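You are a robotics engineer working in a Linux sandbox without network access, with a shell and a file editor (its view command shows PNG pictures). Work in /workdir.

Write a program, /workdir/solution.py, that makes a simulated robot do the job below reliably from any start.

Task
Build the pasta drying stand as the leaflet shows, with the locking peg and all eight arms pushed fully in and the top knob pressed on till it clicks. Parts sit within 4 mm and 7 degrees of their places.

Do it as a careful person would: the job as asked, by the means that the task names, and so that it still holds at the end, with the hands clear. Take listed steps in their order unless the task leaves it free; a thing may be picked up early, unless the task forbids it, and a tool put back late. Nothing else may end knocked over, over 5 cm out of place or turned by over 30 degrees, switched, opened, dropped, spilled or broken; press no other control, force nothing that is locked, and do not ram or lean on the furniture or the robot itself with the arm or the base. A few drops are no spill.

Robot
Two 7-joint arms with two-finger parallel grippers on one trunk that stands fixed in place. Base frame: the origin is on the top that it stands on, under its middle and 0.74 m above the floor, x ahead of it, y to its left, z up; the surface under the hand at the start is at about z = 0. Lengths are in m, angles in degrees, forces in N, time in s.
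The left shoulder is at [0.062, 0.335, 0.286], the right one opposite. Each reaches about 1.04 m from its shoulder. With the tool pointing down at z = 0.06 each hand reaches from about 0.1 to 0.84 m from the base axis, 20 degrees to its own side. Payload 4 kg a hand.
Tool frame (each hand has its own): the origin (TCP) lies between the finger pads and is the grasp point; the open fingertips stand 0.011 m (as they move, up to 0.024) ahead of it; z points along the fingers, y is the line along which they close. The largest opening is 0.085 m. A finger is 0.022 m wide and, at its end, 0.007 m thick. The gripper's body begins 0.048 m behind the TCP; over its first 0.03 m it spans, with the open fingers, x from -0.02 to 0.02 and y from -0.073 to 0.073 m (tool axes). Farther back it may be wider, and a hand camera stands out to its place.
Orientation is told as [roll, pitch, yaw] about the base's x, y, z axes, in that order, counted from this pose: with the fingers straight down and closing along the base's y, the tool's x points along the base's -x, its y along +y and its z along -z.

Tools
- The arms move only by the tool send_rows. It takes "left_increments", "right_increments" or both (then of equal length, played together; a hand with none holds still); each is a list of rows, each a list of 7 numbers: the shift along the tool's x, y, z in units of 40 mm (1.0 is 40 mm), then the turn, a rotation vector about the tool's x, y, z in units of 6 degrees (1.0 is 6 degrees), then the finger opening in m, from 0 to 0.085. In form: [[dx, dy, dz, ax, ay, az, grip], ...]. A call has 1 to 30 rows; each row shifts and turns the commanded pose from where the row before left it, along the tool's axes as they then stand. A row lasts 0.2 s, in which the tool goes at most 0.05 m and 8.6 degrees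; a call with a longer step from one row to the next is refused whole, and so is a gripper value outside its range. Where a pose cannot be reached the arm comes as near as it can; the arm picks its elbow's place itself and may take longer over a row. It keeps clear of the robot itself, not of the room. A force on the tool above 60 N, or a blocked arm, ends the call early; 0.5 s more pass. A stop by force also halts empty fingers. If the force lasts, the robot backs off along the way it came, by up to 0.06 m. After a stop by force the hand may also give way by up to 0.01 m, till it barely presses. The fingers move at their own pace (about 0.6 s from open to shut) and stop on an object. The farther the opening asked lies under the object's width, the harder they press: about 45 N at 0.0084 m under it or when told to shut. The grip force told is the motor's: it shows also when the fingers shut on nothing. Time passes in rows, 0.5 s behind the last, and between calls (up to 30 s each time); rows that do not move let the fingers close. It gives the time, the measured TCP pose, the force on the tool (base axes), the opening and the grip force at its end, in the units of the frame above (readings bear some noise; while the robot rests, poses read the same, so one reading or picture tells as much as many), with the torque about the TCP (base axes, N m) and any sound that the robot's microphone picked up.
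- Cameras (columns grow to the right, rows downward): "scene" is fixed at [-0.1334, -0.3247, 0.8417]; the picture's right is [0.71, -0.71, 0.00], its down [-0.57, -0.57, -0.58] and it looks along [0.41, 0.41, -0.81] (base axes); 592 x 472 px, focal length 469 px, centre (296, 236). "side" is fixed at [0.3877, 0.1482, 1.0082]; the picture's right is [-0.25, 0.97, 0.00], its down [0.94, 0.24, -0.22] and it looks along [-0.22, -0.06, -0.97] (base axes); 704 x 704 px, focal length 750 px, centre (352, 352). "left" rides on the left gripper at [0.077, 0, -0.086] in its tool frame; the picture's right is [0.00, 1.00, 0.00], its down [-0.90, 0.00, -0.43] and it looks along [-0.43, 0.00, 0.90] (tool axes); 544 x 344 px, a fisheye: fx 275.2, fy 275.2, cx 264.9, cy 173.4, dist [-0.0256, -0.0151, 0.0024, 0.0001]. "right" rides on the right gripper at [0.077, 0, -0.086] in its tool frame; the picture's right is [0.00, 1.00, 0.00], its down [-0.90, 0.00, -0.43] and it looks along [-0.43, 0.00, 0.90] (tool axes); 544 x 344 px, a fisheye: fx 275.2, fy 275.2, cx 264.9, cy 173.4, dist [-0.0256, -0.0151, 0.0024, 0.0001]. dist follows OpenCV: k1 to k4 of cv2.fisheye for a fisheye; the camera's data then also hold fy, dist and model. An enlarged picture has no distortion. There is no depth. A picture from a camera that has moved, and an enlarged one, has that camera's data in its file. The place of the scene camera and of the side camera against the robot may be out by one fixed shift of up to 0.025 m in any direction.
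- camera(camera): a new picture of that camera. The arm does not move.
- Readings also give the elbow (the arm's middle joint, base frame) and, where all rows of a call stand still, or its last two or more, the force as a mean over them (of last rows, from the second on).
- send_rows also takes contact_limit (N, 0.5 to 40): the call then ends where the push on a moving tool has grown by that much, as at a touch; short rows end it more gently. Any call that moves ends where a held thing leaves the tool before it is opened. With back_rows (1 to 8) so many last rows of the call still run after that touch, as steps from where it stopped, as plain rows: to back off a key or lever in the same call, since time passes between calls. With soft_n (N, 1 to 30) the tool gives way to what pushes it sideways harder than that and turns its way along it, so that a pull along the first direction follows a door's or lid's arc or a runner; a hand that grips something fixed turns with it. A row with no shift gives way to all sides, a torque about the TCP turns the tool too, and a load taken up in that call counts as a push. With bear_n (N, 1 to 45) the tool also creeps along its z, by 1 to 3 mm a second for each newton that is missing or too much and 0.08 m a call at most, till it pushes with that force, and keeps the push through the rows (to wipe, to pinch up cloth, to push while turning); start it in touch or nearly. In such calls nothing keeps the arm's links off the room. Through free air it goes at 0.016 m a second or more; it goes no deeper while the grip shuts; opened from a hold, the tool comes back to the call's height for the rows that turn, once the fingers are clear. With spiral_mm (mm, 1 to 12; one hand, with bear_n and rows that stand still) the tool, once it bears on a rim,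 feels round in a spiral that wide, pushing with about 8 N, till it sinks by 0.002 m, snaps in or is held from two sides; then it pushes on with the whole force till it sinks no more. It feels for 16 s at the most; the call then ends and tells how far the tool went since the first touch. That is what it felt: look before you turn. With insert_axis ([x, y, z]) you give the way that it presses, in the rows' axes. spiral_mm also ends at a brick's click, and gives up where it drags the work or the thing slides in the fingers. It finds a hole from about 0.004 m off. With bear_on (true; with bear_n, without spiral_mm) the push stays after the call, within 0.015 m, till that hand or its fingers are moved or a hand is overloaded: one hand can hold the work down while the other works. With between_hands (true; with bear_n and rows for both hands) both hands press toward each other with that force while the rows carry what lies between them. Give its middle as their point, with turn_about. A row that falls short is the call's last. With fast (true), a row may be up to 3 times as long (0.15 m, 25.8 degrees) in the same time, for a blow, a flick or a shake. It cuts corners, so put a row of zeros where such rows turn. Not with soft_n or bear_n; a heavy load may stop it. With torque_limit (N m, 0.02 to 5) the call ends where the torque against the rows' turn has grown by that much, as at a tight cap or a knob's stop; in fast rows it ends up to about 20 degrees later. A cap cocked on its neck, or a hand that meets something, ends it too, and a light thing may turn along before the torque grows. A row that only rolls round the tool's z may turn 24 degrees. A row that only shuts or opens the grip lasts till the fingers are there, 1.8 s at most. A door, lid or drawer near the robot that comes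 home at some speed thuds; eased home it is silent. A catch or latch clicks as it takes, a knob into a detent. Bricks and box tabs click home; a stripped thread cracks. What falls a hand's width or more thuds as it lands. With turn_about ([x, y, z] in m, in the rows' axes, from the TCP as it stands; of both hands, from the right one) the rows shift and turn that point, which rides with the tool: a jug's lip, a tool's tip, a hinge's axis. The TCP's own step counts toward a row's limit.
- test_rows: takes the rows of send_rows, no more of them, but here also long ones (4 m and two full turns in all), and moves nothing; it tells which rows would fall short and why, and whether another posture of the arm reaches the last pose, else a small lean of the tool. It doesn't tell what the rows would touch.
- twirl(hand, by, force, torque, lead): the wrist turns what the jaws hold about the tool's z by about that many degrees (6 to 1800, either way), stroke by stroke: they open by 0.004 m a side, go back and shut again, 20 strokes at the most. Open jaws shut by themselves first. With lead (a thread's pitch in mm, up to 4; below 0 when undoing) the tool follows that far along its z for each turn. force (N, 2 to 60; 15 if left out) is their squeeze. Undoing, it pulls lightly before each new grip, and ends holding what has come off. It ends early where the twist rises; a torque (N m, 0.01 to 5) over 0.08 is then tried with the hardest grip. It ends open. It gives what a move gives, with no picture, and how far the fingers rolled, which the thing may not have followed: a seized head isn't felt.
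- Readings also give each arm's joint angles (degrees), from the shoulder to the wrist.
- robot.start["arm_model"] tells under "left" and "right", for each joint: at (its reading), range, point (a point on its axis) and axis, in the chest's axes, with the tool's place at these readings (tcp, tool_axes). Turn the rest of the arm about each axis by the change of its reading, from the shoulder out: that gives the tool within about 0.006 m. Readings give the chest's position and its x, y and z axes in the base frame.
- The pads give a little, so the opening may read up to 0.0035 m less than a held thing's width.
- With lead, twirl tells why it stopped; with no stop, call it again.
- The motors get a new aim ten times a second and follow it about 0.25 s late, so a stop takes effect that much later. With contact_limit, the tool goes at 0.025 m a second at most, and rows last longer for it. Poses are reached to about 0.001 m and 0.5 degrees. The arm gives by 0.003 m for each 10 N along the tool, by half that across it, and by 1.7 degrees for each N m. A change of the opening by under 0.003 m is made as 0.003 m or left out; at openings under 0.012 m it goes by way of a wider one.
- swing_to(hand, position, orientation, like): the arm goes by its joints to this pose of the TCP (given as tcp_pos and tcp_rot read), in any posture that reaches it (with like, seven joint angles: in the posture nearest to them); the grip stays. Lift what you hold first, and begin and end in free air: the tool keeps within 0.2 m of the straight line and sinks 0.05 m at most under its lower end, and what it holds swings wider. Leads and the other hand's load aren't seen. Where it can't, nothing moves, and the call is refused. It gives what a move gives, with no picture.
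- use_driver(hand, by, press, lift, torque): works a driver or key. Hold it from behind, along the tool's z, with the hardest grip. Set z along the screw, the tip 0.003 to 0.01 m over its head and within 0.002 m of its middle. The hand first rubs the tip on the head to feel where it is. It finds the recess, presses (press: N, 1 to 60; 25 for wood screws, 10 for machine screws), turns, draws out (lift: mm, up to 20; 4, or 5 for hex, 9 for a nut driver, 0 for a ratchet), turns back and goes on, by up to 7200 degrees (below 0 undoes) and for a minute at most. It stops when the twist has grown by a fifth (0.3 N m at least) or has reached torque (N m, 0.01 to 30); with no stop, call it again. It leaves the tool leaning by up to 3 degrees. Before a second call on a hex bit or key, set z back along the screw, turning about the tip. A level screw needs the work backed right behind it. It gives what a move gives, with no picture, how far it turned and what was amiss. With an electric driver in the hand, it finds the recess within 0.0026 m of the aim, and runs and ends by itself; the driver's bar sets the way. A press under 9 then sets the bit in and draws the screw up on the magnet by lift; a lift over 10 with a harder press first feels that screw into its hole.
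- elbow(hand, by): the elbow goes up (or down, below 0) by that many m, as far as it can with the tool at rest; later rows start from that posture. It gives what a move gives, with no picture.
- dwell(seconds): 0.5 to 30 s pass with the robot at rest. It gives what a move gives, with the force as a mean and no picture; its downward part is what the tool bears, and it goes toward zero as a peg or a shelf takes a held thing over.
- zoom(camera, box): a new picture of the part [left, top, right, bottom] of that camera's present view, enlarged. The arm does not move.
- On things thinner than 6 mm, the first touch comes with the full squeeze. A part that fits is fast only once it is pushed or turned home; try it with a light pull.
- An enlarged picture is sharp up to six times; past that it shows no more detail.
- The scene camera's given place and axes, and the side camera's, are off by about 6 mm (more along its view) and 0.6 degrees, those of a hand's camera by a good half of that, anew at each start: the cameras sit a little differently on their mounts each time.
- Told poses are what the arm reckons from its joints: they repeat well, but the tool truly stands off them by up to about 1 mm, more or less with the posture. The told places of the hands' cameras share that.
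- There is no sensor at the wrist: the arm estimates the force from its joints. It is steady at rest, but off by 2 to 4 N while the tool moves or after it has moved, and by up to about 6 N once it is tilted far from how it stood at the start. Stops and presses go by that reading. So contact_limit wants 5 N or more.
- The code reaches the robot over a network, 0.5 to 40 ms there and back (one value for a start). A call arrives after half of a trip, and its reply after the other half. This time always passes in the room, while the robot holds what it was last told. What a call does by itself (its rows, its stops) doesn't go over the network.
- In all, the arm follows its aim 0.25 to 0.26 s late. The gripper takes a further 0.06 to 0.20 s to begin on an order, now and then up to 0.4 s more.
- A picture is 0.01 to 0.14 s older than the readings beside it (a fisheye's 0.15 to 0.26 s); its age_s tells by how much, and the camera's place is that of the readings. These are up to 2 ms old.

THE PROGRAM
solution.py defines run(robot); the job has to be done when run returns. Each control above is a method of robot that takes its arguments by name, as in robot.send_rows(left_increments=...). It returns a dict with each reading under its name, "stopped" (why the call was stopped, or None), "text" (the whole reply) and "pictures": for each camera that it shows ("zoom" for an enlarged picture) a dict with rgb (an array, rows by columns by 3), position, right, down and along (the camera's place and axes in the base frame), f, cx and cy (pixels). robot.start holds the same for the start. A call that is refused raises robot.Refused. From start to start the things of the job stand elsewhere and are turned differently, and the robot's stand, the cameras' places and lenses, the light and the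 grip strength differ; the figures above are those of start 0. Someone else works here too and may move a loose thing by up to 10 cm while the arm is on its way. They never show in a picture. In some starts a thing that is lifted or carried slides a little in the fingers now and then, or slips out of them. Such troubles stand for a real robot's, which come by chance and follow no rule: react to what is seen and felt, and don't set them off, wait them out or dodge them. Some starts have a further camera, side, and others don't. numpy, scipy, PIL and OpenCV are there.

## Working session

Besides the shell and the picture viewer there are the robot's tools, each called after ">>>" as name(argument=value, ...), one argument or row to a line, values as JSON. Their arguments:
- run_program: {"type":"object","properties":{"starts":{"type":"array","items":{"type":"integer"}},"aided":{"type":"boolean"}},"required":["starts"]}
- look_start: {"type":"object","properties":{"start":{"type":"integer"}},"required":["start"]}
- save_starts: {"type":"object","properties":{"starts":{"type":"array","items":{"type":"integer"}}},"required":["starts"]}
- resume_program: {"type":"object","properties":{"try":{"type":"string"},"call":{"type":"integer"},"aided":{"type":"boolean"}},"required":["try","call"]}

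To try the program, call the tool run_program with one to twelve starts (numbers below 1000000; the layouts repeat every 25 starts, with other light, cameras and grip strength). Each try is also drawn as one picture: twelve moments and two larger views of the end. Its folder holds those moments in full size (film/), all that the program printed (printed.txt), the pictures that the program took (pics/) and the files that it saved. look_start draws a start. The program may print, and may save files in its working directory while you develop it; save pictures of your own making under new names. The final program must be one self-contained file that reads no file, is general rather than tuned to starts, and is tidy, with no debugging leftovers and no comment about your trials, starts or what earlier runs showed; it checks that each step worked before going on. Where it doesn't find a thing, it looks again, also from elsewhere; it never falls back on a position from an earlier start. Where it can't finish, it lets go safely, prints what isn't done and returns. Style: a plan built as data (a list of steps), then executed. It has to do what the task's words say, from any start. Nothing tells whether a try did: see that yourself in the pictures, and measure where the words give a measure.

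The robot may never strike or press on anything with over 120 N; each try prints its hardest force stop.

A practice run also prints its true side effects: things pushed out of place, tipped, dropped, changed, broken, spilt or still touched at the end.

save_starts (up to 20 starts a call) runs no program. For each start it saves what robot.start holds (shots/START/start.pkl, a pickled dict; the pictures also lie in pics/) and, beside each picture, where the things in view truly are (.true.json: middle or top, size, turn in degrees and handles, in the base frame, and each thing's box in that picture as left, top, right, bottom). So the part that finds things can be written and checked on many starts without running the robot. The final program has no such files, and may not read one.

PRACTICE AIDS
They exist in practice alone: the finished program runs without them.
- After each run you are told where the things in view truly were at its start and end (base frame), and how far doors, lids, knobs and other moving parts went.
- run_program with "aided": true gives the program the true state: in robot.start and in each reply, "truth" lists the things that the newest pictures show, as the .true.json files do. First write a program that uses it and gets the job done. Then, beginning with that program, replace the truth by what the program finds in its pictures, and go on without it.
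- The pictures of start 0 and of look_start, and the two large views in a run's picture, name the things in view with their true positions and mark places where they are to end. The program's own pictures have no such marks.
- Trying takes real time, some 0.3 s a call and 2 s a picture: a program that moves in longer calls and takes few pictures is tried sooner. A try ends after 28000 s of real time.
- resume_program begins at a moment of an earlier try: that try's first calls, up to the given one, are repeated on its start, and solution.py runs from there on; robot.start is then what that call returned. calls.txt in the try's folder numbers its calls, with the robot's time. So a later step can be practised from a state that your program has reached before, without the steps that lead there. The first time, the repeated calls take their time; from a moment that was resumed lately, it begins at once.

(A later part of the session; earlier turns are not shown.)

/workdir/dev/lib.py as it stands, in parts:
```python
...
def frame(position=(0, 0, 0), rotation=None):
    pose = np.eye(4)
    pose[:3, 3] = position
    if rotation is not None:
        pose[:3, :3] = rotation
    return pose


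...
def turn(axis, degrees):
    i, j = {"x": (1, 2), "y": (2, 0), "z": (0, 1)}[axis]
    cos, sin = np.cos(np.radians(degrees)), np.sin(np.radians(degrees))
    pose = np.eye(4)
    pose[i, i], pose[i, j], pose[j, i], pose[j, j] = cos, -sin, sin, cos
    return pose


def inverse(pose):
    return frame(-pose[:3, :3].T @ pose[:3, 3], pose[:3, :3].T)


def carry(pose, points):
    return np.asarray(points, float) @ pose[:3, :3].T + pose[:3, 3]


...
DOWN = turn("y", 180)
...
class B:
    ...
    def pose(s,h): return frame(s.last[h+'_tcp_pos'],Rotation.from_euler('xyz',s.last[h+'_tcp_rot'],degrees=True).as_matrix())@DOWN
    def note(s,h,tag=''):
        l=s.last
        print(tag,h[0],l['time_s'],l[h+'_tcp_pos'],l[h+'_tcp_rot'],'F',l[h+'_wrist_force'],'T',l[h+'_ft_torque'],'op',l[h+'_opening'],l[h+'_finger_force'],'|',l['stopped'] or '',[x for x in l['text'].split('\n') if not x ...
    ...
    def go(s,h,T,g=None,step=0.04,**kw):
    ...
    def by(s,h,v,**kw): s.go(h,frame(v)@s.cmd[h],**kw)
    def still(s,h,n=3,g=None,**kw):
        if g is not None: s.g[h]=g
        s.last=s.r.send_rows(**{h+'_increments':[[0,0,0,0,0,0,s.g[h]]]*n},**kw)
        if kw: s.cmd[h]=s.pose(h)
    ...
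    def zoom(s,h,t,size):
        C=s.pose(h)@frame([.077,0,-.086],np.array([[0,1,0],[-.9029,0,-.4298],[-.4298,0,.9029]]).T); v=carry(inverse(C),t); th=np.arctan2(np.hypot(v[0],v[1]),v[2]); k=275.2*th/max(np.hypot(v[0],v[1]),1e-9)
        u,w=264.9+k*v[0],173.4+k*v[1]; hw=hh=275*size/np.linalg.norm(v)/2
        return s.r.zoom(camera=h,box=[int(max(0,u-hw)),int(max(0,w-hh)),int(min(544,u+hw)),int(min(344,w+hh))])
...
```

```bash
cd /workdir; ls -la . src dev runs; cat solution.py
```

```text
.:
total 44
drwxr-xr-x  8 agent agent  4096 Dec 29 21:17 .
drwxr-xr-x 22 root  root   4096 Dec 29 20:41 ..
drwxr-xr-x  2 agent agent  4096 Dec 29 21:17 dev
drwxr-xr-x  2 agent agent  4096 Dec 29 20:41 pics
drwxr-xr-x 13 agent agent  4096 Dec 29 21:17 runs
drwxr-xr-x 15 agent agent  4096 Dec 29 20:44 shots
-rw-r--r--  1 agent agent 10684 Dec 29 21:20 solution.py
drwxr-xr-x  2 agent agent  4096 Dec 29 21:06 src
drwxr-xr-x  3 agent agent  4096 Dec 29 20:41 start0

dev:
total 48
drwxr-xr-x 2 agent agent 4096 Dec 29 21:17 .
drwxr-xr-x 8 agent agent 4096 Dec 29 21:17 ..
-rw-r--r-- 1 agent agent 7021 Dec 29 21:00 fit0.py
-rw-r--r-- 1 agent agent 9953 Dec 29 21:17 lib.py
-rw-r--r-- 1 agent agent 1459 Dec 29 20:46 m.py
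-rw-r--r-- 1 agent agent 2492 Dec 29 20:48 mini.py
-rw-r--r-- 1 agent agent 5178 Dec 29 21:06 mini2.py
-rw-r--r-- 1 agent agent  468 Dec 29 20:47 sh.py

runs:
total 52
drwxr-xr-x 13 agent agent 4096 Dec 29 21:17 .
drwxr-xr-x  8 agent agent 4096 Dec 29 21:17 ..
drwxr-xr-x  4 agent agent 4096 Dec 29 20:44 002_start0
drwxr-xr-x  4 agent agent 4096 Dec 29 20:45 003_start0
drwxr-xr-x  4 agent agent 4096 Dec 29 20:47 004_start0
drwxr-xr-x  4 agent agent 4096 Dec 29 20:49 005_start1
drwxr-xr-x  4 agent agent 4096 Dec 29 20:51 006_start1
drwxr-xr-x  4 agent agent 4096 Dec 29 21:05 007_start1
drwxr-xr-x  4 agent agent 4096 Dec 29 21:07 008_start1
drwxr-xr-x  4 agent agent 4096 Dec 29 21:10 009_start1
drwxr-xr-x  4 agent agent 4096 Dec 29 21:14 010_start1
drwxr-xr-x  4 agent agent 4096 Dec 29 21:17 011_start1
drwxr-xr-x  4 agent agent 4096 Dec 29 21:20 012_start1

src:
total 24
drwxr-xr-x 2 agent agent 4096 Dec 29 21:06 .
drwxr-xr-x 8 agent agent 4096 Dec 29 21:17 ..
-rw-r--r-- 1 agent agent 2061 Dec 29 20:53 a_geom.py
-rw-r--r-- 1 agent agent 5228 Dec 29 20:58 b_shapes.py
-rw-r--r-- 1 agent agent 2551 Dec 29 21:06 d_chain.py
"""Builds the pasta drying stand with two arms, guided by the hand cameras."""
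import itertools
from dataclasses import dataclass, field

import cv2
import numpy as np
from scipy.spatial.transform import Rotation

MM = 0.001
HANDS = ("left", "right")


class Trouble(Exception):
    """A step did not go as it should."""


# ---------------------------------------------------------------- poses

def frame(position=(0, 0, 0), rotation=None):
    pose = np.eye(4)
    pose[:3, 3] = position
    if rotation is not None:
        pose[:3, :3] = rotation
    return pose


def shift(x=0.0, y=0.0, z=0.0):
    return frame((x, y, z))


def turn(axis, degrees):
    i, j = {"x": (1, 2), "y": (2, 0), "z": (0, 1)}[axis]
    cos, sin = np.cos(np.radians(degrees)), np.sin(np.radians(degrees))
    pose = np.eye(4)
    pose[i, i], pose[i, j], pose[j, i], pose[j, j] = cos, -sin, sin, cos
    return pose


def inverse(pose):
    return frame(-pose[:3, :3].T @ pose[:3, 3], pose[:3, :3].T)


def carry(pose, points):
    return np.asarray(points, float) @ pose[:3, :3].T + pose[:3, 3]


def from_twist(twist):
    return frame(twist[:3], cv2.Rodrigues(np.array(twist[3:], float))[0])


def to_twist(pose):
    return np.r_[pose[:3, 3], Rotation.from_matrix(pose[:3, :3]).as_rotvec()]


def apart(a, b):
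    """The distance (m) and the angle (degrees) between two poses."""
    twist = to_twist(inverse(a) @ b)
    return np.linalg.norm(twist[:3]), np.degrees(np.linalg.norm(twist[3:]))


def heading(pose):
    return np.degrees(np.arctan2(pose[1, 0], pose[0, 0]))


def wrap(degrees, period=360):
    return (degrees + period / 2) % period - period / 2


def unit(vectors):
    return vectors / np.maximum(np.linalg.norm(vectors, axis=-1, keepdims=True), 1e-12)


def standing(x, y, yaw=0.0, z=0.0):
    return shift(x, y, z) @ turn("z", yaw)


DOWN = turn("y", 180)


def pointing_down(position, yaw, pitch=0.0):
    """A tool pose; a positive pitch leans the wrist away from the camera's side."""
    return frame(position) @ turn("z", yaw) @ turn("y", pitch) @ DOWN


# ---------------------------------------------------------------- arm kinematics

class Chain:
    """One arm's joints. Postures are in degrees; solved ones have the elbow on top."""

    def __init__(self, model, chest):
        self.at = np.array(model["at"])
        self.range = np.array(model["range"])
        self.points = carry(chest, model["point"])
        self.axes = unit(np.array(model["axis"]) @ chest[:3, :3].T)
        self.tool = chest @ frame(model["tcp"], np.array(model["tool_axes"]).T)

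    def forward(self, posture):
        """The tool's pose, and a point and the axis of each joint."""
        rotation, offset = np.eye(3), np.zeros(3)
        points, axes = np.empty((7, 3)), np.empty((7, 3))
        for k, angle in enumerate(np.radians(posture - self.at)):
            points[k], axes[k] = rotation @ self.points[k] + offset, rotation @ self.axes[k]
            rotation = rotation @ cv2.Rodrigues(self.axes[k] * angle)[0]
            offset = points[k] - rotation @ self.points[k]
        return frame(offset, rotation) @ self.tool, points, axes

    def solve(self, pose):
        """The posture for a tool pose, or None where the arm cannot stretch so far."""
        wrist = carry(pose, (0, 0, -0.31)) - self.points[1]
        if not 0.15 < np.linalg.norm(wrist) < 0.725:
            return None
        azimuth = np.degrees(np.arctan2(wrist[1], wrist[0]))
        posture = np.array([azimuth * self.axes[0, 2], 30, 0, 90, 0, 60, 0.0])
        tool, _, axes = self.forward(posture)
        posture[6] = np.degrees(np.arctan2(np.cross(tool[:3, 1], pose[:3, 1]) @ axes[6], tool[:3, 1] @ pose[:3, 1]))
        free = [0, 1, 3, 4, 5, 6]
        for _ in range(25):
            tool, points, axes = self.forward(posture)
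            error = np.r_[pose[:3, 3] - tool[:3, 3], 0.3 * cv2.Rodrigues(pose[:3, :3] @ tool[:3, :3].T)[0].ravel()]
            if np.abs(error).max() < 1e-4:
                return wrap(posture)
            jacobian = np.c_[np.cross(axes, tool[:3, 3] - points), 0.3 * axes][free]
            step = np.degrees(np.linalg.solve(jacobian @ jacobian.T + 1e-5 * np.eye(6), jacobian @ error))
            posture[free] += step * min(1, 30 / np.abs(step).max())
        return None

    def margin(self, posture):
        """Degrees left to the nearest joint limit, or to a straight elbow or wrist."""
        if posture is None:
            return -90.0
        room = np.minimum(posture - self.range[:, 0], self.range[:, 1] - posture)
        return min(room[:6].min(), posture[3] - 20, posture[5] - 10)

class B:
    def __init__(s,robot):
        s.r=robot; s.last=robot.start
        s.g={h:(.085 if robot.start[h+'_finger_force']<5 else 0.0) for h in HANDS}
        s.cmd={h:s.pose(h) for h in HANDS}
    def pose(s,h): return frame(s.last[h+'_tcp_pos'],Rotation.from_euler('xyz',s.last[h+'_tcp_rot'],degrees=True).as_matrix())@DOWN
    def note(s,h,tag=''):
        l=s.last
        print(tag,h[0],l['time_s'],l[h+'_tcp_pos'],l[h+'_tcp_rot'],'F',l[h+'_wrist_force'],'T',l[h+'_ft_torque'],'op',l[h+'_opening'],l[h+'_finger_force'],'|',l['stopped'] or '',[x for x in l['text'].split('\n') if not x.startswith(('left_','right_','chest','time_s','stopped','left joints','right joints'))] or '')
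    def truth(s,*names):
        r=s.r.camera(camera='side')
        for t in r['truth']:
            if any(n in t['name'] for n in names) and (t['centre'][1]>-.08): print('    ',t['name'],t['centre'],t['yaw'],t['tilt'],t['foot_top_z'])
    def go(s,h,T,g=None,step=0.04,**kw):
        if g is not None: s.g[h]=g
        A=s.cmd[h]; rv=Rotation.from_matrix(A[:3,:3].T@T[:3,:3]).as_rotvec(); d=T[:3,3]-A[:3,3]
        n=max(1,int(np.ceil(max(np.linalg.norm(d)/step,np.degrees(np.linalg.norm(rv))/8)))); rows=[];Rc=A[:3,:3]
        for i in range(n):
            rows.append([float(v) for v in [*(Rc.T@d/n/.04),*(np.degrees(rv)/n/6),s.g[h]]]);Rc=Rc@Rotation.from_rotvec(rv/n).as_matrix()
        for i in range(0,n,30):
            s.last=s.r.send_rows(**{h+'_increments':rows[i:i+30]},**kw)
            if s.last['stopped']: break
        s.cmd[h]=T
        if s.last['stopped'] or apart(s.pose(h),T)[0]>.02:
            s.note(h,'STOP/SHORT'); s.cmd[h]=s.pose(h)
    def by(s,h,v,**kw): s.go(h,frame(v)@s.cmd[h],**kw)
    def still(s,h,n=3,g=None,**kw):
        if g is not None: s.g[h]=g
        s.last=s.r.send_rows(**{h+'_increments':[[0,0,0,0,0,0,s.g[h]]]*n},**kw)
        if kw: s.cmd[h]=s.pose(h)
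    def fine(s,h,T):
        s.go(h,shift(z=.003)@T); s.still(h,2); e=s.cmd[h]@inverse(s.pose(h)); s.go(h,e@T); s.still(h,2); print('   fine',(s.pose(h)[:3,3]-T[:3,3]).round(4),round(apart(s.pose(h),T)[1],2))
    def zoom(s,h,t,size):
        C=s.pose(h)@frame([.077,0,-.086],np.array([[0,1,0],[-.9029,0,-.4298],[-.4298,0,.9029]]).T); v=carry(inverse(C),t); th=np.arctan2(np.hypot(v[0],v[1]),v[2]); k=275.2*th/max(np.hypot(v[0],v[1]),1e-9)
        u,w=264.9+k*v[0],173.4+k*v[1]; hw=hh=275*size/np.linalg.norm(v)/2
        return s.r.zoom(camera=h,box=[int(max(0,u-hw)),int(max(0,w-hh)),int(min(544,u+hw)),int(min(344,w+hh))])
BASE=standing(.3551,.1039,-86.3)
PD=pointing_down
def travel(b,h,T,model):
    ch=model[h]; q0=ch.solve(b.cmd[h]); q1=ch.solve(T); q0[6]=b.last[h+'_joint angles'][6]+wrap(q0[6]-b.last[h+'_joint angles'][6])
    n=max(1,int(max(np.abs(q1-q0).max()/7,np.linalg.norm(T[:3,3]-b.cmd[h][:3,3])/.03,abs(np.abs(q1-q0)[[0,6]].sum())/7))+1)
    W=[b.cmd[h]]+[ch.forward(q0+(q1-q0)*k/n)[0] for k in range(1,n)]+[T]
    rows=[]
    for A,C in zip(W,W[1:]):
        t=to_twist(inverse(A)@C); rows.append([*map(float,t[:3]/.04),*map(float,np.degrees(t[3:])/6),b.g[h]])
    for i in range(0,n,30):
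        b.last=b.r.send_rows(**{h+'_increments':rows[i:i+30]})
        if b.last['stopped']: break
    b.cmd[h]=T; print('   travel',q1.round(),b.last[h+'_joint angles'],b.last[h+'_elbow'][2])
    if b.last['stopped'] or apart(b.pose(h),T)[0]>.006: b.note(h,'STOP/SHORT'); b.cmd[h]=b.pose(h)
ST={'arm_model': {'left': {'at': [-1.34, 22.87, -39.54, 92.69, 15.28, 69.93, 138.74], 'range': [[-175.0, 175.0], [-126.0, 126.0], [-175.0, 175.0], [2.0, 145.0], [-175.0, 175.0], [-117.0, 117.0], [-175.0, 175.0]], 'point': [[0.06, 0.33, -0.1283], [0.0599, 0.3354, 0.0], [0.1415, 0.3437, 0.1939], [0.2196, 0.3406, 0.3893], [0.3632, 0.2064, 0.3194], [0.4379, 0.1407, 0.2831], [0.4378, 0.1405, 0.1157]], 'axis': [[0.0, 0.0, -1.0], [-0.0233, 0.9997, 0.0], [0.3886, 0.0091, 0.9214], [0.5684, 0.7847, -0.2474], [0.7062, -0.6196, -0.3427], [0.6595, 0.7517, 0.0001], [0.0003, -0.0002, -1.0]], 'slides': [False, False, False, False, False, False, False], 'tcp': [0.4378, 0.1405, -0.0264], 'tool_axes': [[-1.0, 0.0002, -0.0003], [0.0002, 1.0, -0.0002], [0.0003, -0.0002, -1.0]]}, 'right': {'at': [-21.66, 32.19, -61.46, 81.21, 28.17, 82.91, 140.58], 'range': [[-175.0, 175.0], [-126.0, 126.0], [-175.0, 175.0], [2.0, 145.0], [-175.0, 175.0], [-117.0, 117.0], [-175.0, 175.0]], 'point': [[0.06, -0.33, -0.1283], [0.058, -0.335, 0.0], [0.1598, -0.3823, 0.1781], [0.2607, -0.4191, 0.3591], [0.4174, -0.2833, 0.3367], [0.4986, -0.2165, 0.3237], [0.4987, -0.2163, 0.1563]], 'axis': [[0.0, 0.0, 1.0], [0.3691, 0.9294, 0.0], [-0.4951, 0.1966, -0.8463], [-0.5147, 0.7184, 0.4679], [-0.7675, -0.6293, 0.1221], [-0.6341, 0.7732, -0.0006], [-0.0014, -0.0003, 1.0]], 'slides': [False, False, False, False, False, False, False], 'tcp': [0.4989, -0.2163, 0.0142], 'tool_axes': [[-1.0, 0.0011, -0.0014], [0.0011, 1.0, 0.0003], [0.0014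, 0.0003, -1.0]]}}, 'chest position': [0.0002, -0.0002, 0.286], 'chest axes': [[1.0, -0.0004, 0.0], [0.0004, 1.0, 0.0], [0.0, 0.0, 1.0]]}
def chains():
    st=ST; return {h:Chain(st['arm_model'][h],frame(st['chest position'],np.array(st['chest axes']).T)) for h in HANDS}
def where(b,name,k=0):
    for cam in('side','scene'):
        t=[t for t in b.r.camera(camera=cam)['truth'] if name in t['name']]
        if len(t)>k: return t[k]
def run(robot):
    b=B(robot); h='right'; b.last=robot.dwell(seconds=.5); b.cmd={h:b.pose(h) for h in HANDS}; b.g={h:0 for h in HANDS}
    for i in range(12):
        b.cmd[h]=b.pose(h); b.by(h,-BASE[:3,0]*.004,step=.001); b.still(h,3); l=b.last
        print(l['right_tcp_pos'],l['right_wrist_force'],l['left_wrist_force'],l['stopped'],[x for x in l['text'].split('\n') if 'sound' in x or 'click' in x])
        if b.last['right_wrist_force'][1]<-40: break
    b.truth('arm','peg','tall')
    for i in range(20):
        if b.last['right_wrist_force'][1]>-3: break
        b.cmd[h]=b.pose(h); b.by(h,BASE[:3,0]*.002,step=.001)
    b.still(h,3,.03); b.cmd[h]=b.pose(h); b.go(h,b.cmd[h]@shift(z=-.03)); b.truth('arm','peg','tall')
```

```bash
cd /workdir; cat src/b_shapes.py; cat dev/fit0.py; cat dev/m.py dev/sh.py
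```

```text
# ---------------------------------------------------------------- solids

class Block:
    """A box with rounded edges, standing on the origin of its pose. Sizes in mm."""

    def __init__(self, size, pose=np.eye(4), bevel=0.6):
        self.half, self.bevel = np.array(size) * MM / 2, bevel * MM
        self.pose = pose @ shift(z=self.half[2])
        points, along, first, second = [], [], [], []
        for axis, a, b in itertools.product(range(3), (-1, 1), (-1, 1)):
            n1, n2 = a * np.eye(3)[(axis + 1) % 3], b * np.eye(3)[(axis + 2) % 3]
            count = int(np.clip(self.half[axis] / 0.002, 5, 20))
            for t in np.linspace(-0.85, 0.85, count):
                points.append((n1 + n2) * (self.half - self.bevel) + np.eye(3)[axis] * t * self.half)
                along.append(np.eye(3)[axis])
                first.append(n1)
                second.append(n2)
        self.samples = [np.array(values) for values in (points, along, first, second)]
        self.faces = np.r_[np.eye(3), -np.eye(3)], np.r_[self.half, self.half] - self.bevel / 3

    def edges(self, eye):
        points, along, first, second = self.samples
        sight = unit(eye - points)
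        one, two = (first * sight).sum(1) > 0.02, (second * sight).sum(1) > 0.02
        outward = unit(np.cross(along, sight))
        outward *= np.sign((outward * (first + second)).sum(1))[:, None]
        outward[one & two] = unit(first + second)[one & two]
        return points + self.bevel * outward, along, one | two


class Turned:
    """A convex solid of revolution about the z of its pose, from (radius, height) pairs in mm."""

    def __init__(self, profile, pose=np.eye(4)):
        self.pose, self.profile = pose, np.array(profile, float) * MM
        step = np.diff(self.profile, axis=0)
        self.slopes = np.r_[[[0, -1]], unit(np.c_[step[:, 1], -step[:, 0]]), [[0, 1]]]
        angles = np.linspace(0, 2 * np.pi, 20, endpoint=False)
        self.spokes = np.c_[np.cos(angles), np.sin(angles), 0 * angles]
        normals, offsets = [[0, 0, -1], [0, 0, 1]], [-self.profile[0, 1], self.profile[-1, 1]]
        for slope, corner in zip(self.slopes[1:-1], self.profile):
            normals += list(self.spokes[::2] * slope[0] + [0, 0, slope[1]])
            offsets += [slope @ corner - 0.04 * corner[0]] * 10
        self.faces = np.array(normals, float), np.array(offsets)

    def edges(self, eye):
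        points, along, seen = [], [], []
        for k, (radius, height) in enumerate(self.profile):
            ring = self.spokes * radius + [0, 0, height]
            facing = [((self.spokes * s[0] + [0, 0, s[1]]) * (eye - ring)).sum(1) > 0
                      for s in self.slopes[k:k + 2]]
            flat_end = k in (0, len(self.profile) - 1)
            points.append(ring)
            along.append(np.cross([0, 0, 1], self.spokes))
            seen.append(facing[0] | facing[1] if flat_end else facing[0] ^ facing[1])
        for slope, low, high in zip(self.slopes[1:-1], self.profile, self.profile[1:]):
            if high[1] - low[1] < 0.004:
                continue
            count = int(np.clip((high[1] - low[1]) / 0.003, 3, 24))
            radius, height = np.linspace(low, high, count + 2)[1:-1].T
            cos = (low[0] - slope[1] * (eye[2] - low[1]) / slope[0]) / max(np.hypot(*eye[:2]), 1e-6)
            for side in (-1, 1):
                angle = np.arctan2(eye[1], eye[0]) + side * np.arccos(np.clip(cos, -1, 1))
                spoke = np.array([np.cos(angle), np.sin(angle), 0])
                points.append(np.outer(radius, spoke) + np.outer(height, [0, 0, 1]))
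                along.append(np.tile(spoke * -slope[1] + [0, 0, slope[0]], (count, 1)))
                seen.append(np.full(count, abs(cos) < 1))
        return np.concatenate(points), np.concatenate(along), np.concatenate(seen)


class Mouth:
    """The rim of a round or square hole that opens toward the z of its pose. Width in mm."""

    faces = None

    def __init__(self, width, pose, square=False):
        self.pose = pose
        angles = np.repeat(np.arange(4) * np.pi / 2, 5) if square else np.arange(16) * np.pi / 8
        spokes = np.c_[np.cos(angles), np.sin(angles), 0 * angles]
        self.along = np.cross([0, 0, 1], spokes)
        aside = np.tile(np.linspace(-0.75, 0.75, 5), 4)[:, None] if square else 0
        self.points = (spokes + aside * self.along) * width * MM / 2

    def edges(self, eye):
        return self.points, self.along, unit(eye - self.points)[:, 2] > 0.25


def hidden(points, eye, solids):
    """Which points cannot be seen from the eye for these (solid, pose) pairs."""
    covered = np.zeros(len(points), bool)
    for solid, pose in solids:
        if solid.faces is None:
            continue
        normals, offsets = solid.faces
        back = inverse(pose)
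        start = carry(back, points) @ normals.T - (offsets - 0.0004)
        rate = normals @ carry(back, eye) - (offsets - 0.0004) - start
        crossing = -start / np.where(np.abs(rate) < 1e-12, 1e-12, rate)
        enter = np.where(rate < 0, crossing, 0).max(1)
        leave = np.where(rate >= 0, crossing, 1).min(1)
        covered |= np.maximum(enter, 0) < np.minimum(leave, 1)
    return covered
import sys,json,glob; sys.path.insert(0,'/workdir/dev')
exec(open('/workdir/src/a_geom.py').read()); exec(open('/workdir/src/b_shapes.py').read())
from m import sheet
from scipy.ndimage import gaussian_filter1d
def load(f):
    d=json.load(open(f[:-4]+'.json')); d['rgb']=cv2.imread(f)[:,:,::-1].copy(); return d
def sideways(yaw,dist,z): return turn('z',yaw)@shift(dist*MM,0,z*MM)@turn('y',90)
def up(z): return shift(z=z*MM)
D=dict(s0=4,slab=24,sp=18,sph=68,holez=53,hole=9,cx=-53,cy=-40,cr=9,ch=48,ci=10.6,
  tw=38,th=125,ten=16,tH=173,thz=29,thd=8.5,
  sw=34,sh=46,st=16,sh2=72,pr=5,sH=86,
  hw=58,hh=28,hs=17,hd=10.4,hz=14,
  kr=14.5,kh=20,kt=6.5,kH=28,
  wr=5,wh=79,wR=7.5,wH=112,wt=5.5,wc=109,bw=48,bh=29,
  ar=5,aR=7.5,a1=129,a2=132,a3=137.5,aL=141,at=4.5,ac=3.7,acl=1.5,
  p0=4.2,p1=4.3,pR=8.3,ps=25,pa=92.5,pb=96,pc=101,pL=104,pt=5.5)
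def shapes(d):
    g=type('g',(),d)
    cup=shift(g.cx*MM,g.cy*MM)
    return dict(
     base=[Block((150,150,g.slab-g.s0),up(g.s0),bevel=3),Block((g.sp,g.sp,g.sph-g.slab),up(g.slab),0.8),Turned([(g.cr,g.slab),(g.cr,g.ch-1),(g.cr-1,g.ch)],cup),Mouth(g.ci,cup@up(g.ch)),
           Mouth(g.hole,sideways(0,g.sp/2,g.holez)),Mouth(g.hole,sideways(180,g.sp/2,g.holez))],
     tall=[Block((g.tw,g.tw,g.th)),Block((g.ten,g.ten,g.tH-g.th),up(g.th)),Mouth(g.thd,sideways(0,g.tw/2,g.thz)),Mouth(g.thd,sideways(180,g.tw/2,g.thz))],
     short=[Block((g.sw,g.sw,g.sh)),Block((g.st,g.st,g.sh2-g.sh),up(g.sh)@turn('z',45)),Turned([(g.pr,g.sh2),(g.pr,g.sH-1.2),(g.pr-1.2,g.sH)])],
     hub=[Block((g.hw,g.hw,g.hh)),Mouth(g.hs,up(g.hh),True)]+[Mouth(g.hd,sideways(a,g.hw/2,g.hz)) for a in(0,90,180,270)],
     knob=[Turned([(g.kr,0),(g.kr,g.kh),(g.kt,g.kH)])],
     wand=[Turned([(g.wr,0),(g.wr,g.wh)]),Turned([(g.wR,g.wh),(g.wR,g.wc),(g.wt,g.wH)])],
     block=[Block((g.bw,g.bw,g.bh))],
     arm=[Turned([(g.ac,0),(g.ar,g.acl),(g.ar,g.a1)]),Turned([(g.ar,g.a1),(g.aR,g.a2),(g.aR,g.a3),(g.at,g.aL)])],
     peg=[Turned([(g.p0-1.5,0),(g.p0,2),(g.p1,g.pa)]),Turned([(g.p1,g.pa),(g.pR,g.pb),(g.pR,g.pc),(g.pt,g.pL)])])
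lying=lambda x,y,z,yaw,L: standing(x,y,yaw,z)@shift(-L/2)@turn('y',90)
bodies=dict(base=('base',standing(.355,.104,-86)),tall=('tall',standing(.441,.228,-63)),short=('short',standing(.33,.343,-105)),hub=('hub',standing(.247,.333,-118)),hub2=('hub',standing(.223,.235,-85)),
  knob=('knob',standing(.318,.259)),wand=('wand',standing(.394,.36,0,.006)),block=('block',standing(.394,.36,-96)),
  arm=('arm',lying(.303,-.309,.0207,-152,.141)),arm2=('arm',lying(.288,-.281,.0207,-152,.141)),peg=('peg',lying(.32,-.336,.0207,-152,.104)))
views=[]
for f in sorted(glob.glob('/workdir/runs/005*/pics/*zoom.png')): views.append(('right',load(f)))
for f in sorted(glob.glob('/workdir/runs/006*/pics/*zoom.png')): views.append(('right' if int(f[-12:-9])>36 else 'left',load(f)))
for h,v in views:
    v['T']=frame(v['position'],Rotation.from_matrix(np.c_[v['right'],v['down'],v['along']]).as_matrix())
    lg=np.log(cv2.GaussianBlur(v['rgb'].astype(np.float32),(0,0),.8)+15)
    v['feat']=np.dstack([lg[...,0]-lg[...,1],lg[...,2]-lg[...,1],.5*lg.mean(2)])
names=list(D); bn=list(bodies); stations=sorted({tuple(np.round(v['along'],1)) for h,v in views})
x=np.r_[[D[k] for k in names],np.zeros(6*len(bn)+12+6*len(stations))].astype(float)
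sig=[.3 if k in('sph','tH','sH','hh','kH','aL','pL','wH','tw','sw','hw','kr','wR','aR','pR') else .5 if k in('cr','ci','thd','hd','ar','p0','p1','at','ac','acl','pt','hole') else 3 for k in names]
for b in bn: sig+= [.5,.5,.5,.1,.1,.1] if bodies[b][0] in('arm','peg') else [.7,.7,.02,.001,.001,1]
sig+=[3,3,3,.5,.5,.5]*2+[.4,.4,.4,.06,.06,.06]*len(stations); sig=np.array(sig); x[:len(names)]+=np.random.RandomState(0).uniform(.03,.2,len(names)); x0=x.copy(); o=len(names)+6*len(bn); x[o:o+12]=[1.59,-2,-.63,.18,.14,.11,1.45,.87,-2.97,.33,-.5,.11]
tw=lambda v: from_twist(np.r_[v[:3]*MM,np.radians(v[3:])])
def project(x,masks=None,cache={}):
    key=tuple(x[:len(names)])
    if key not in cache: cache.clear(); cache[key]=shapes(dict(zip(names,x)))
    S=cache[key]; o=len(names); out=[]
    solids=[(s,bodies[b][1]@tw(x[o+6*i:o+6*i+6])@s.pose) for i,b in enumerate(bn) for s in S[bodies[b][0]]]; o+=6*len(bn)
    for vi,(h,v) in enumerate(views):
        k=o+6*HANDS.index(h); j=o+12+6*stations.index(tuple(np.round(v['along'],1))); C=v['T']@tw(x[k:k+6])@tw(x[j:j+6]); P=[];T=[];V=[]
        for s,p in solids:
            a,t,seen=s.edges(carry(inverse(p),C[:3,3])); P.append(carry(p,a));T.append(t@p[:3,:3].T);V.append(seen)
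        P,T,V=map(np.concatenate,(P,T,V)); pr=lambda P:(lambda c:c[:,:2]/c[:,2:]*v['f']+[v['cx'],v['cy']])(carry(inverse(C),P))
        uv=pr(P)
        if masks is None:
            V&=(uv>10).all(1)&(uv<534).all(1)&(carry(inverse(C),P)[:,2]>.02); V[V]=~hidden(P[V],C[:3,3],solids); t=unit(pr(P+T*1e-4)-uv)[V]; out.append((V,uv[V],np.c_[-t[:,1],t[:,0]],v['f']/carry(inverse(C),P)[V,2]*MM))
        else: out.append(uv[masks[vi]])
    return out
def cand(v,uv,n,L):
    s=np.arange(-L-1,L+2); t=np.c_[n[:,1],-n[:,0]]; pr=0
    for a in(-2,0,2):
        q=(uv[:,None]+n[:,None]*s[:,None]+a*t[:,None]-.5).astype(np.float32); pr=pr+cv2.remap(v['feat'],q[...,0],q[...,1],cv2.INTER_LINEAR,borderMode=cv2.BORDER_REPLICATE)/3
    g=np.linalg.norm(pr[:,2:]-pr[:,:-2],axis=2)/2; return s[1:-1],g
if __name__=='__main__':
  import pickle,os
  if os.path.exists('/tmp/x.npy') and len(sys.argv)>1: x=np.load('/tmp/x.npy'); sched=[.6,.4,.3]
  else: sched=[1,.7,.5,.4,.3]
  for sg in sched:
    base=project(x); masks=[b[0] for b in base]; nn=np.concatenate([b[2] for b in base]); u0=np.concatenate([b[1] for b in base]); sc=np.concatenate([b[3] for b in base])
    G=np.concatenate([cand(v,b[1],b[2],50)[1] for (h,v),b in zip(views,base) if len(b[1])]); s=np.arange(-50,51.)
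    pk=(G>=np.roll(G,1,1))&(G>np.roll(G,-1,1)); sub=s+np.clip((np.roll(G,-1,1)-np.roll(G,1,1))/(2*np.maximum(2*G-np.roll(G,1,1)-np.roll(G,-1,1),1e-9)),-.5,.5); W=pk*G**2/(G**2+.04**2)
    J=np.zeros((len(u0),len(x)))
    for i in range(len(x)):
        y=x.copy();y[i]+=1e-4
        try: J[:,i]=((np.concatenate(project(y,masks))-u0)*nn).sum(1)/1e-4
        except Exception: y[i]-=2e-4; J[:,i]=-((np.concatenate(project(y,masks))-u0)*nn).sum(1)/1e-4
    dx=np.zeros(len(x)); sp=np.maximum(sg*sc,1)
    for it in range(30):
        r=sub-(J@dx)[:,None]; w=W*np.exp(-.5*(r/sp[:,None])**2); tot=w.sum(1); tgt=(w*sub).sum(1)/(tot+1e-9); wt=tot/(tot+.1)/sp**2
        dx=np.linalg.solve(J.T@(J*wt[:,None])+np.diag(1/sig**2),J.T@(wt*tgt)+(x0-x)/sig**2)
    x+=dx; print(sg,np.mean(tot>.3))
  np.save('/tmp/x.npy',x)
  print({k:round(float(v),1) for k,v in zip(names,x)}); o=len(names); np.set_printoptions(precision=2,suppress=True)
  for i,b in enumerate(bn+['L','R']): print(b,x[o+6*i:o+6*i+6])
  ims=[]
  for (h,v),b in zip(views,project(x)):
    im=v['rgb'][:,:,::-1].copy()
    for u in b[1]: cv2.circle(im,tuple(((u-.5)*16).astype(int).tolist()),20,(255,255,0),-1,cv2.LINE_AA,4)
    ims.append(im)
  sheet([ims[i] for i in(2,5,6,8,30,31)],'/tmp/a.png',3)
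import pickle,json,glob,numpy as np,cv2,sys
def sheet(files,out,cols,size=None):
    ims=[cv2.imread(f) if isinstance(f,str) else f for f in files]
    if size: ims=[cv2.resize(i,size,interpolation=cv2.INTER_AREA) for i in ims]
    h=max(i.shape[0] for i in ims);w=max(i.shape[1] for i in ims)
    rows=(len(ims)+cols-1)//cols
    S=np.zeros((rows*h,cols*w,3),np.uint8)
    for k,i in enumerate(ims): S[k//cols*h:k//cols*h+i.shape[0],k%cols*w:k%cols*w+i.shape[1]]=i
    cv2.imwrite(out,S)
if __name__=='__main__':
    sheet([f'shots/{s}/pics/000_scene.png' for s in range(1,7)],'/tmp/a.png',3)
    sheet([f'shots/{s}/pics/000_scene.png' for s in range(7,13)],'/tmp/b.png',3)
    for s in range(13):
        d=pickle.load(open(f'shots/{s}/start.pkl','rb'))
        print(s,d['left_tcp_pos'],d['left_tcp_rot'],d['right_tcp_pos'],d['right_tcp_rot'],d['chest position'],d['left_joint angles'],d['right_joint angles'])
        print('  ',{k:(np.round(v['position'],2).tolist(),round(v['f']),v['rgb'].shape[:2]) for k,v in d['pictures'].items()})
        th={}
        for f in glob.glob(f'shots/{s}/pics/*.true.json'):
            for t in json.load(open(f))['things']: th[(t['name'],tuple(t['centre']))]=t
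        arms=[k for k in th if k[0]=='drying arm']
        for k in sorted(th):
            if k[0]=='drying arm' and k not in (min(arms,key=lambda a:a[1][1]),max(arms,key=lambda a:a[1][1])): continue
            print('     ',k,th[k]['size'],th[k]['yaw'])
import sys,glob;sys.path.insert(0,'/workdir/dev')
from m import *
run=sorted(glob.glob('/workdir/runs/*'))[-1] if sys.argv[1]=='-' else glob.glob('/workdir/runs/'+sys.argv[1]+'*')[0]
f=[x for x in sorted(glob.glob(run+'/'+sys.argv[2])) if '/000_' not in x]
a=int(sys.argv[3]) if len(sys.argv)>3 else 0; b=int(sys.argv[4]) if len(sys.argv)>4 else 12
print(len(f),[x.split('/')[-1] for x in f[a:b]])
sheet(f[a:b],'/tmp/a.png',int(sys.argv[5]) if len(sys.argv)>5 else 3)
```

>>> resume_program(
  try="012_start1",
  call=128,
  aided=true,
)

```text
start 1: the program ran to its end; ended at 228 s after 39 calls; force stops 0; side effects: pt post is still touched; picture: runs/013_start1/film.png
truly, at the start (base frame, m): marble base middle [0.355, 0.104, 0.034], turned -86.0 degrees; tall post middle [0.441, 0.228, 0.087], turned -63.0 degrees; locking peg middle [0.32, -0.336, 0.021], turned -152.0 degrees; square hub middle [0.223, 0.235, 0.014], turned -85.0 degrees; drying arm middle [0.198, -0.111, 0.021], turned -152.0 degrees; drying arm middle [0.213, -0.139, 0.021], turned -152.0 degrees; drying arm middle [0.228, -0.168, 0.021], turned -152.0 degrees; drying arm middle [0.243, -0.196, 0.021], turned -152.0 degrees; square hub middle [0.247, 0.333, 0.014], turned -118.0 degrees; drying arm middle [0.258, -0.224, 0.021], turned -152.0 degrees; drying arm middle [0.273, -0.252, 0.021], turned -152.0 degrees; drying arm middle [0.288, -0.281, 0.021], turned -152.0 degrees; drying arm middle [0.303, -0.309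, 0.021], turned -152.0 degrees; short post middle [0.33, 0.343, 0.043], turned -105.0 degrees; noodle wand middle [0.394, 0.36, 0.062], turned -96.0 degrees; top knob middle [0.318, 0.259, 0.014], turned -80.0 degrees
truly, at the end (base frame, m): marble base middle [0.355, 0.107, 0.034], turned -86.0 degrees; tall post middle [0.355, 0.106, 0.111], turned -86.0 degrees; locking peg middle [0.357, 0.059, 0.05], turned -88.0 degrees; square hub middle [0.223, 0.235, 0.014], turned -85.0 degrees; drying arm middle [0.198, -0.111, 0.021], turned -152.0 degrees; drying arm middle [0.213, -0.139, 0.021], turned -152.0 degrees; drying arm middle [0.228, -0.168, 0.021], turned -152.0 degrees; drying arm middle [0.243, -0.196, 0.021], turned -152.0 degrees; square hub middle [0.355, 0.106, 0.163], turned 4.0 degrees; drying arm middle [0.258, -0.224, 0.021], turned -152.0 degrees; drying arm middle [0.273, -0.252, 0.021], turned -152.0 degrees; drying arm middle [0.288, -0.28, 0.021], turned -152.0 degrees; drying arm middle [0.36, 0.026, 0.16], turned -86.0 degrees; short post middle [0.33, 0.343, 0.043], turned -105.0 degrees; noodle wand middle [0.394, 0.36, 0.062], turned -96.0 degrees; top knob middle [0.318, 0.259, 0.014], turned -80.0 degrees
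[0.3612, 0.026, 0.1793] [-3.3, -20.6, 6.3] [-0.5, 5.7, 5.4] None []
[0.3611, 0.0273, 0.1792] [-0.9, -24.3, 5.8] [-0.4, 8.0, 7.3] None []
[0.3612, 0.0294, 0.1788] [-0.6, -28.5, 4.8] [-0.2, 10.5, 9.4] None []
[0.3609, 0.0325, 0.1785] [-0.5, -27.9, 4.7] [0.2, 11.6, 10.0] None []
[0.361, 0.0371, 0.1786] [2.2, -26.4, 5.1] [0.3, 11.7, 10.2] None []
[0.3606, 0.0412, 0.1783] [0.6, -28.1, 4.8] [-0.1, 13.2, 11.0] None []
[0.3605, 0.0454, 0.1781] [-0.3, -28.1, 3.7] [0.4, 12.8, 10.2] None []
[0.3603, 0.0492, 0.1776] [-0.1, -27.2, 3.2] [-0.1, 13.8, 10.2] None []
[0.3601, 0.053, 0.1779] [-1.3, -29.8, 3.5] [0.4, 14.5, 10.6] None []
[0.3598, 0.0577, 0.1773] [-0.3, -28.7, 2.8] [0.3, 14.4, 10.1] None []
[0.3596, 0.0606, 0.1769] [0.0, -28.7, 3.0] [0.3, 14.3, 9.8] None []
[0.3592, 0.0652, 0.1771] [-1.0, -27.2, 2.5] [-0.3, 15.7, 10.7] None []
     tall post [0.355, 0.111, 0.113] -86.0 3 [0.026, 0.2]
     locking peg [0.357, 0.061, 0.055] -88.0 30 [0.043, 0.067]
     drying arm [0.361, 0.033, 0.167] -86.0 0 [0.159, 0.174]
     tall post [0.355, 0.106, 0.111] -86.0 0 [0.024, 0.197]
     locking peg [0.357, 0.059, 0.05] -88.0 30 [0.035, 0.064]
     drying arm [0.36, 0.026, 0.16] -86.0 3 [0.148, 0.171]
```

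View /workdir/start0/pics/000_scene.png

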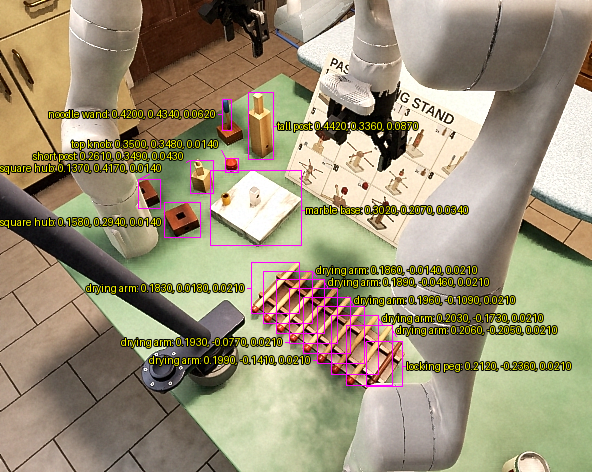

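View /workdir/start0/pics/000_side.png

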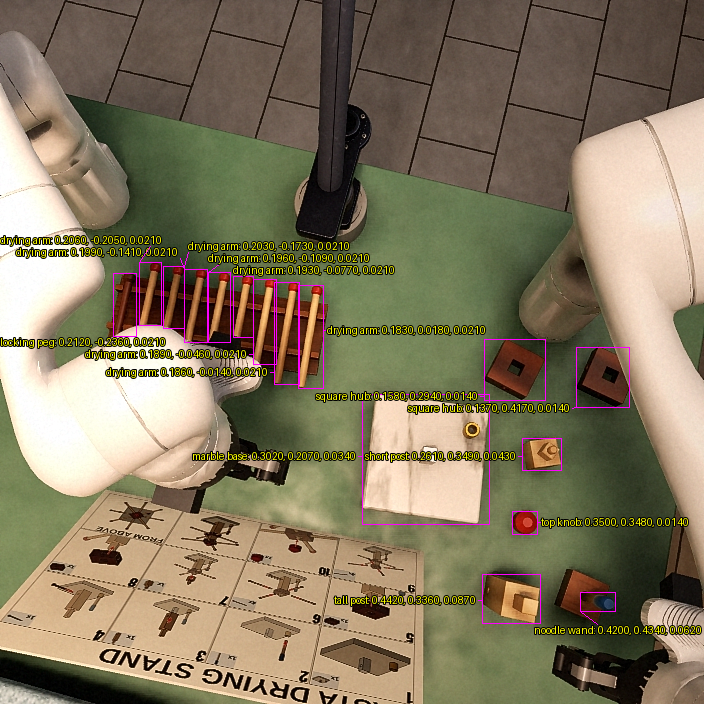

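```bash
cd /workdir; cp dev/lib.py solution.py; cat >> solution.py <<'EOF'
def run(robot):
    b=B(robot); h='right'
    def sw(T):
        e=Rotation.from_matrix((T@inverse(DOWN))[:3,:3]).as_euler('xyz',degrees=True)
        b.last=robot.swing_to(hand=h,position=[float(v) for v in T[:3,3]],orientation=[float(v) for v in e]); b.cmd[h]=T; b.note(h)
    def pic(tag):
        b.still(h,3); p=robot.camera(camera='side')['pictures']['side']
        C=frame(p['position'],np.c_[p['right'],p['down'],p['along']]); c=carry(inverse(C)@b.pose(h),(0,0,-.12)); u=c[:2]/c[2]*p['f']+[p['cx'],p['cy']]
        z=robot.zoom(camera='side',box=[int(max(0,u[0]-220)),int(max(0,u[1]-220)),int(min(704,u[0]+220)),int(min(704,u[1]+220))])['pictures']['zoom']
        import pickle; pickle.dump((z,b.pose(h)),open(tag+'.pkl','wb'))
    b.by(h,(0,0,.15))
    sw(frame((.30,.2,.38),np.array([[-1,0,0],[0,0,1],[0,1,0]],float).T)); pic('y85')
    b.go(h,b.cmd[h]@turn('z',-90)); pic('x85'); b.note(h)
    b.still(h,4,.03); pic('x30')
    b.still(h,4,.0); pic('x0')
    print(robot.start['arm_model']['right'].keys(), robot.start['pictures']['right'].keys(), robot.start.keys())
EOF
```

```text
(no output)
```

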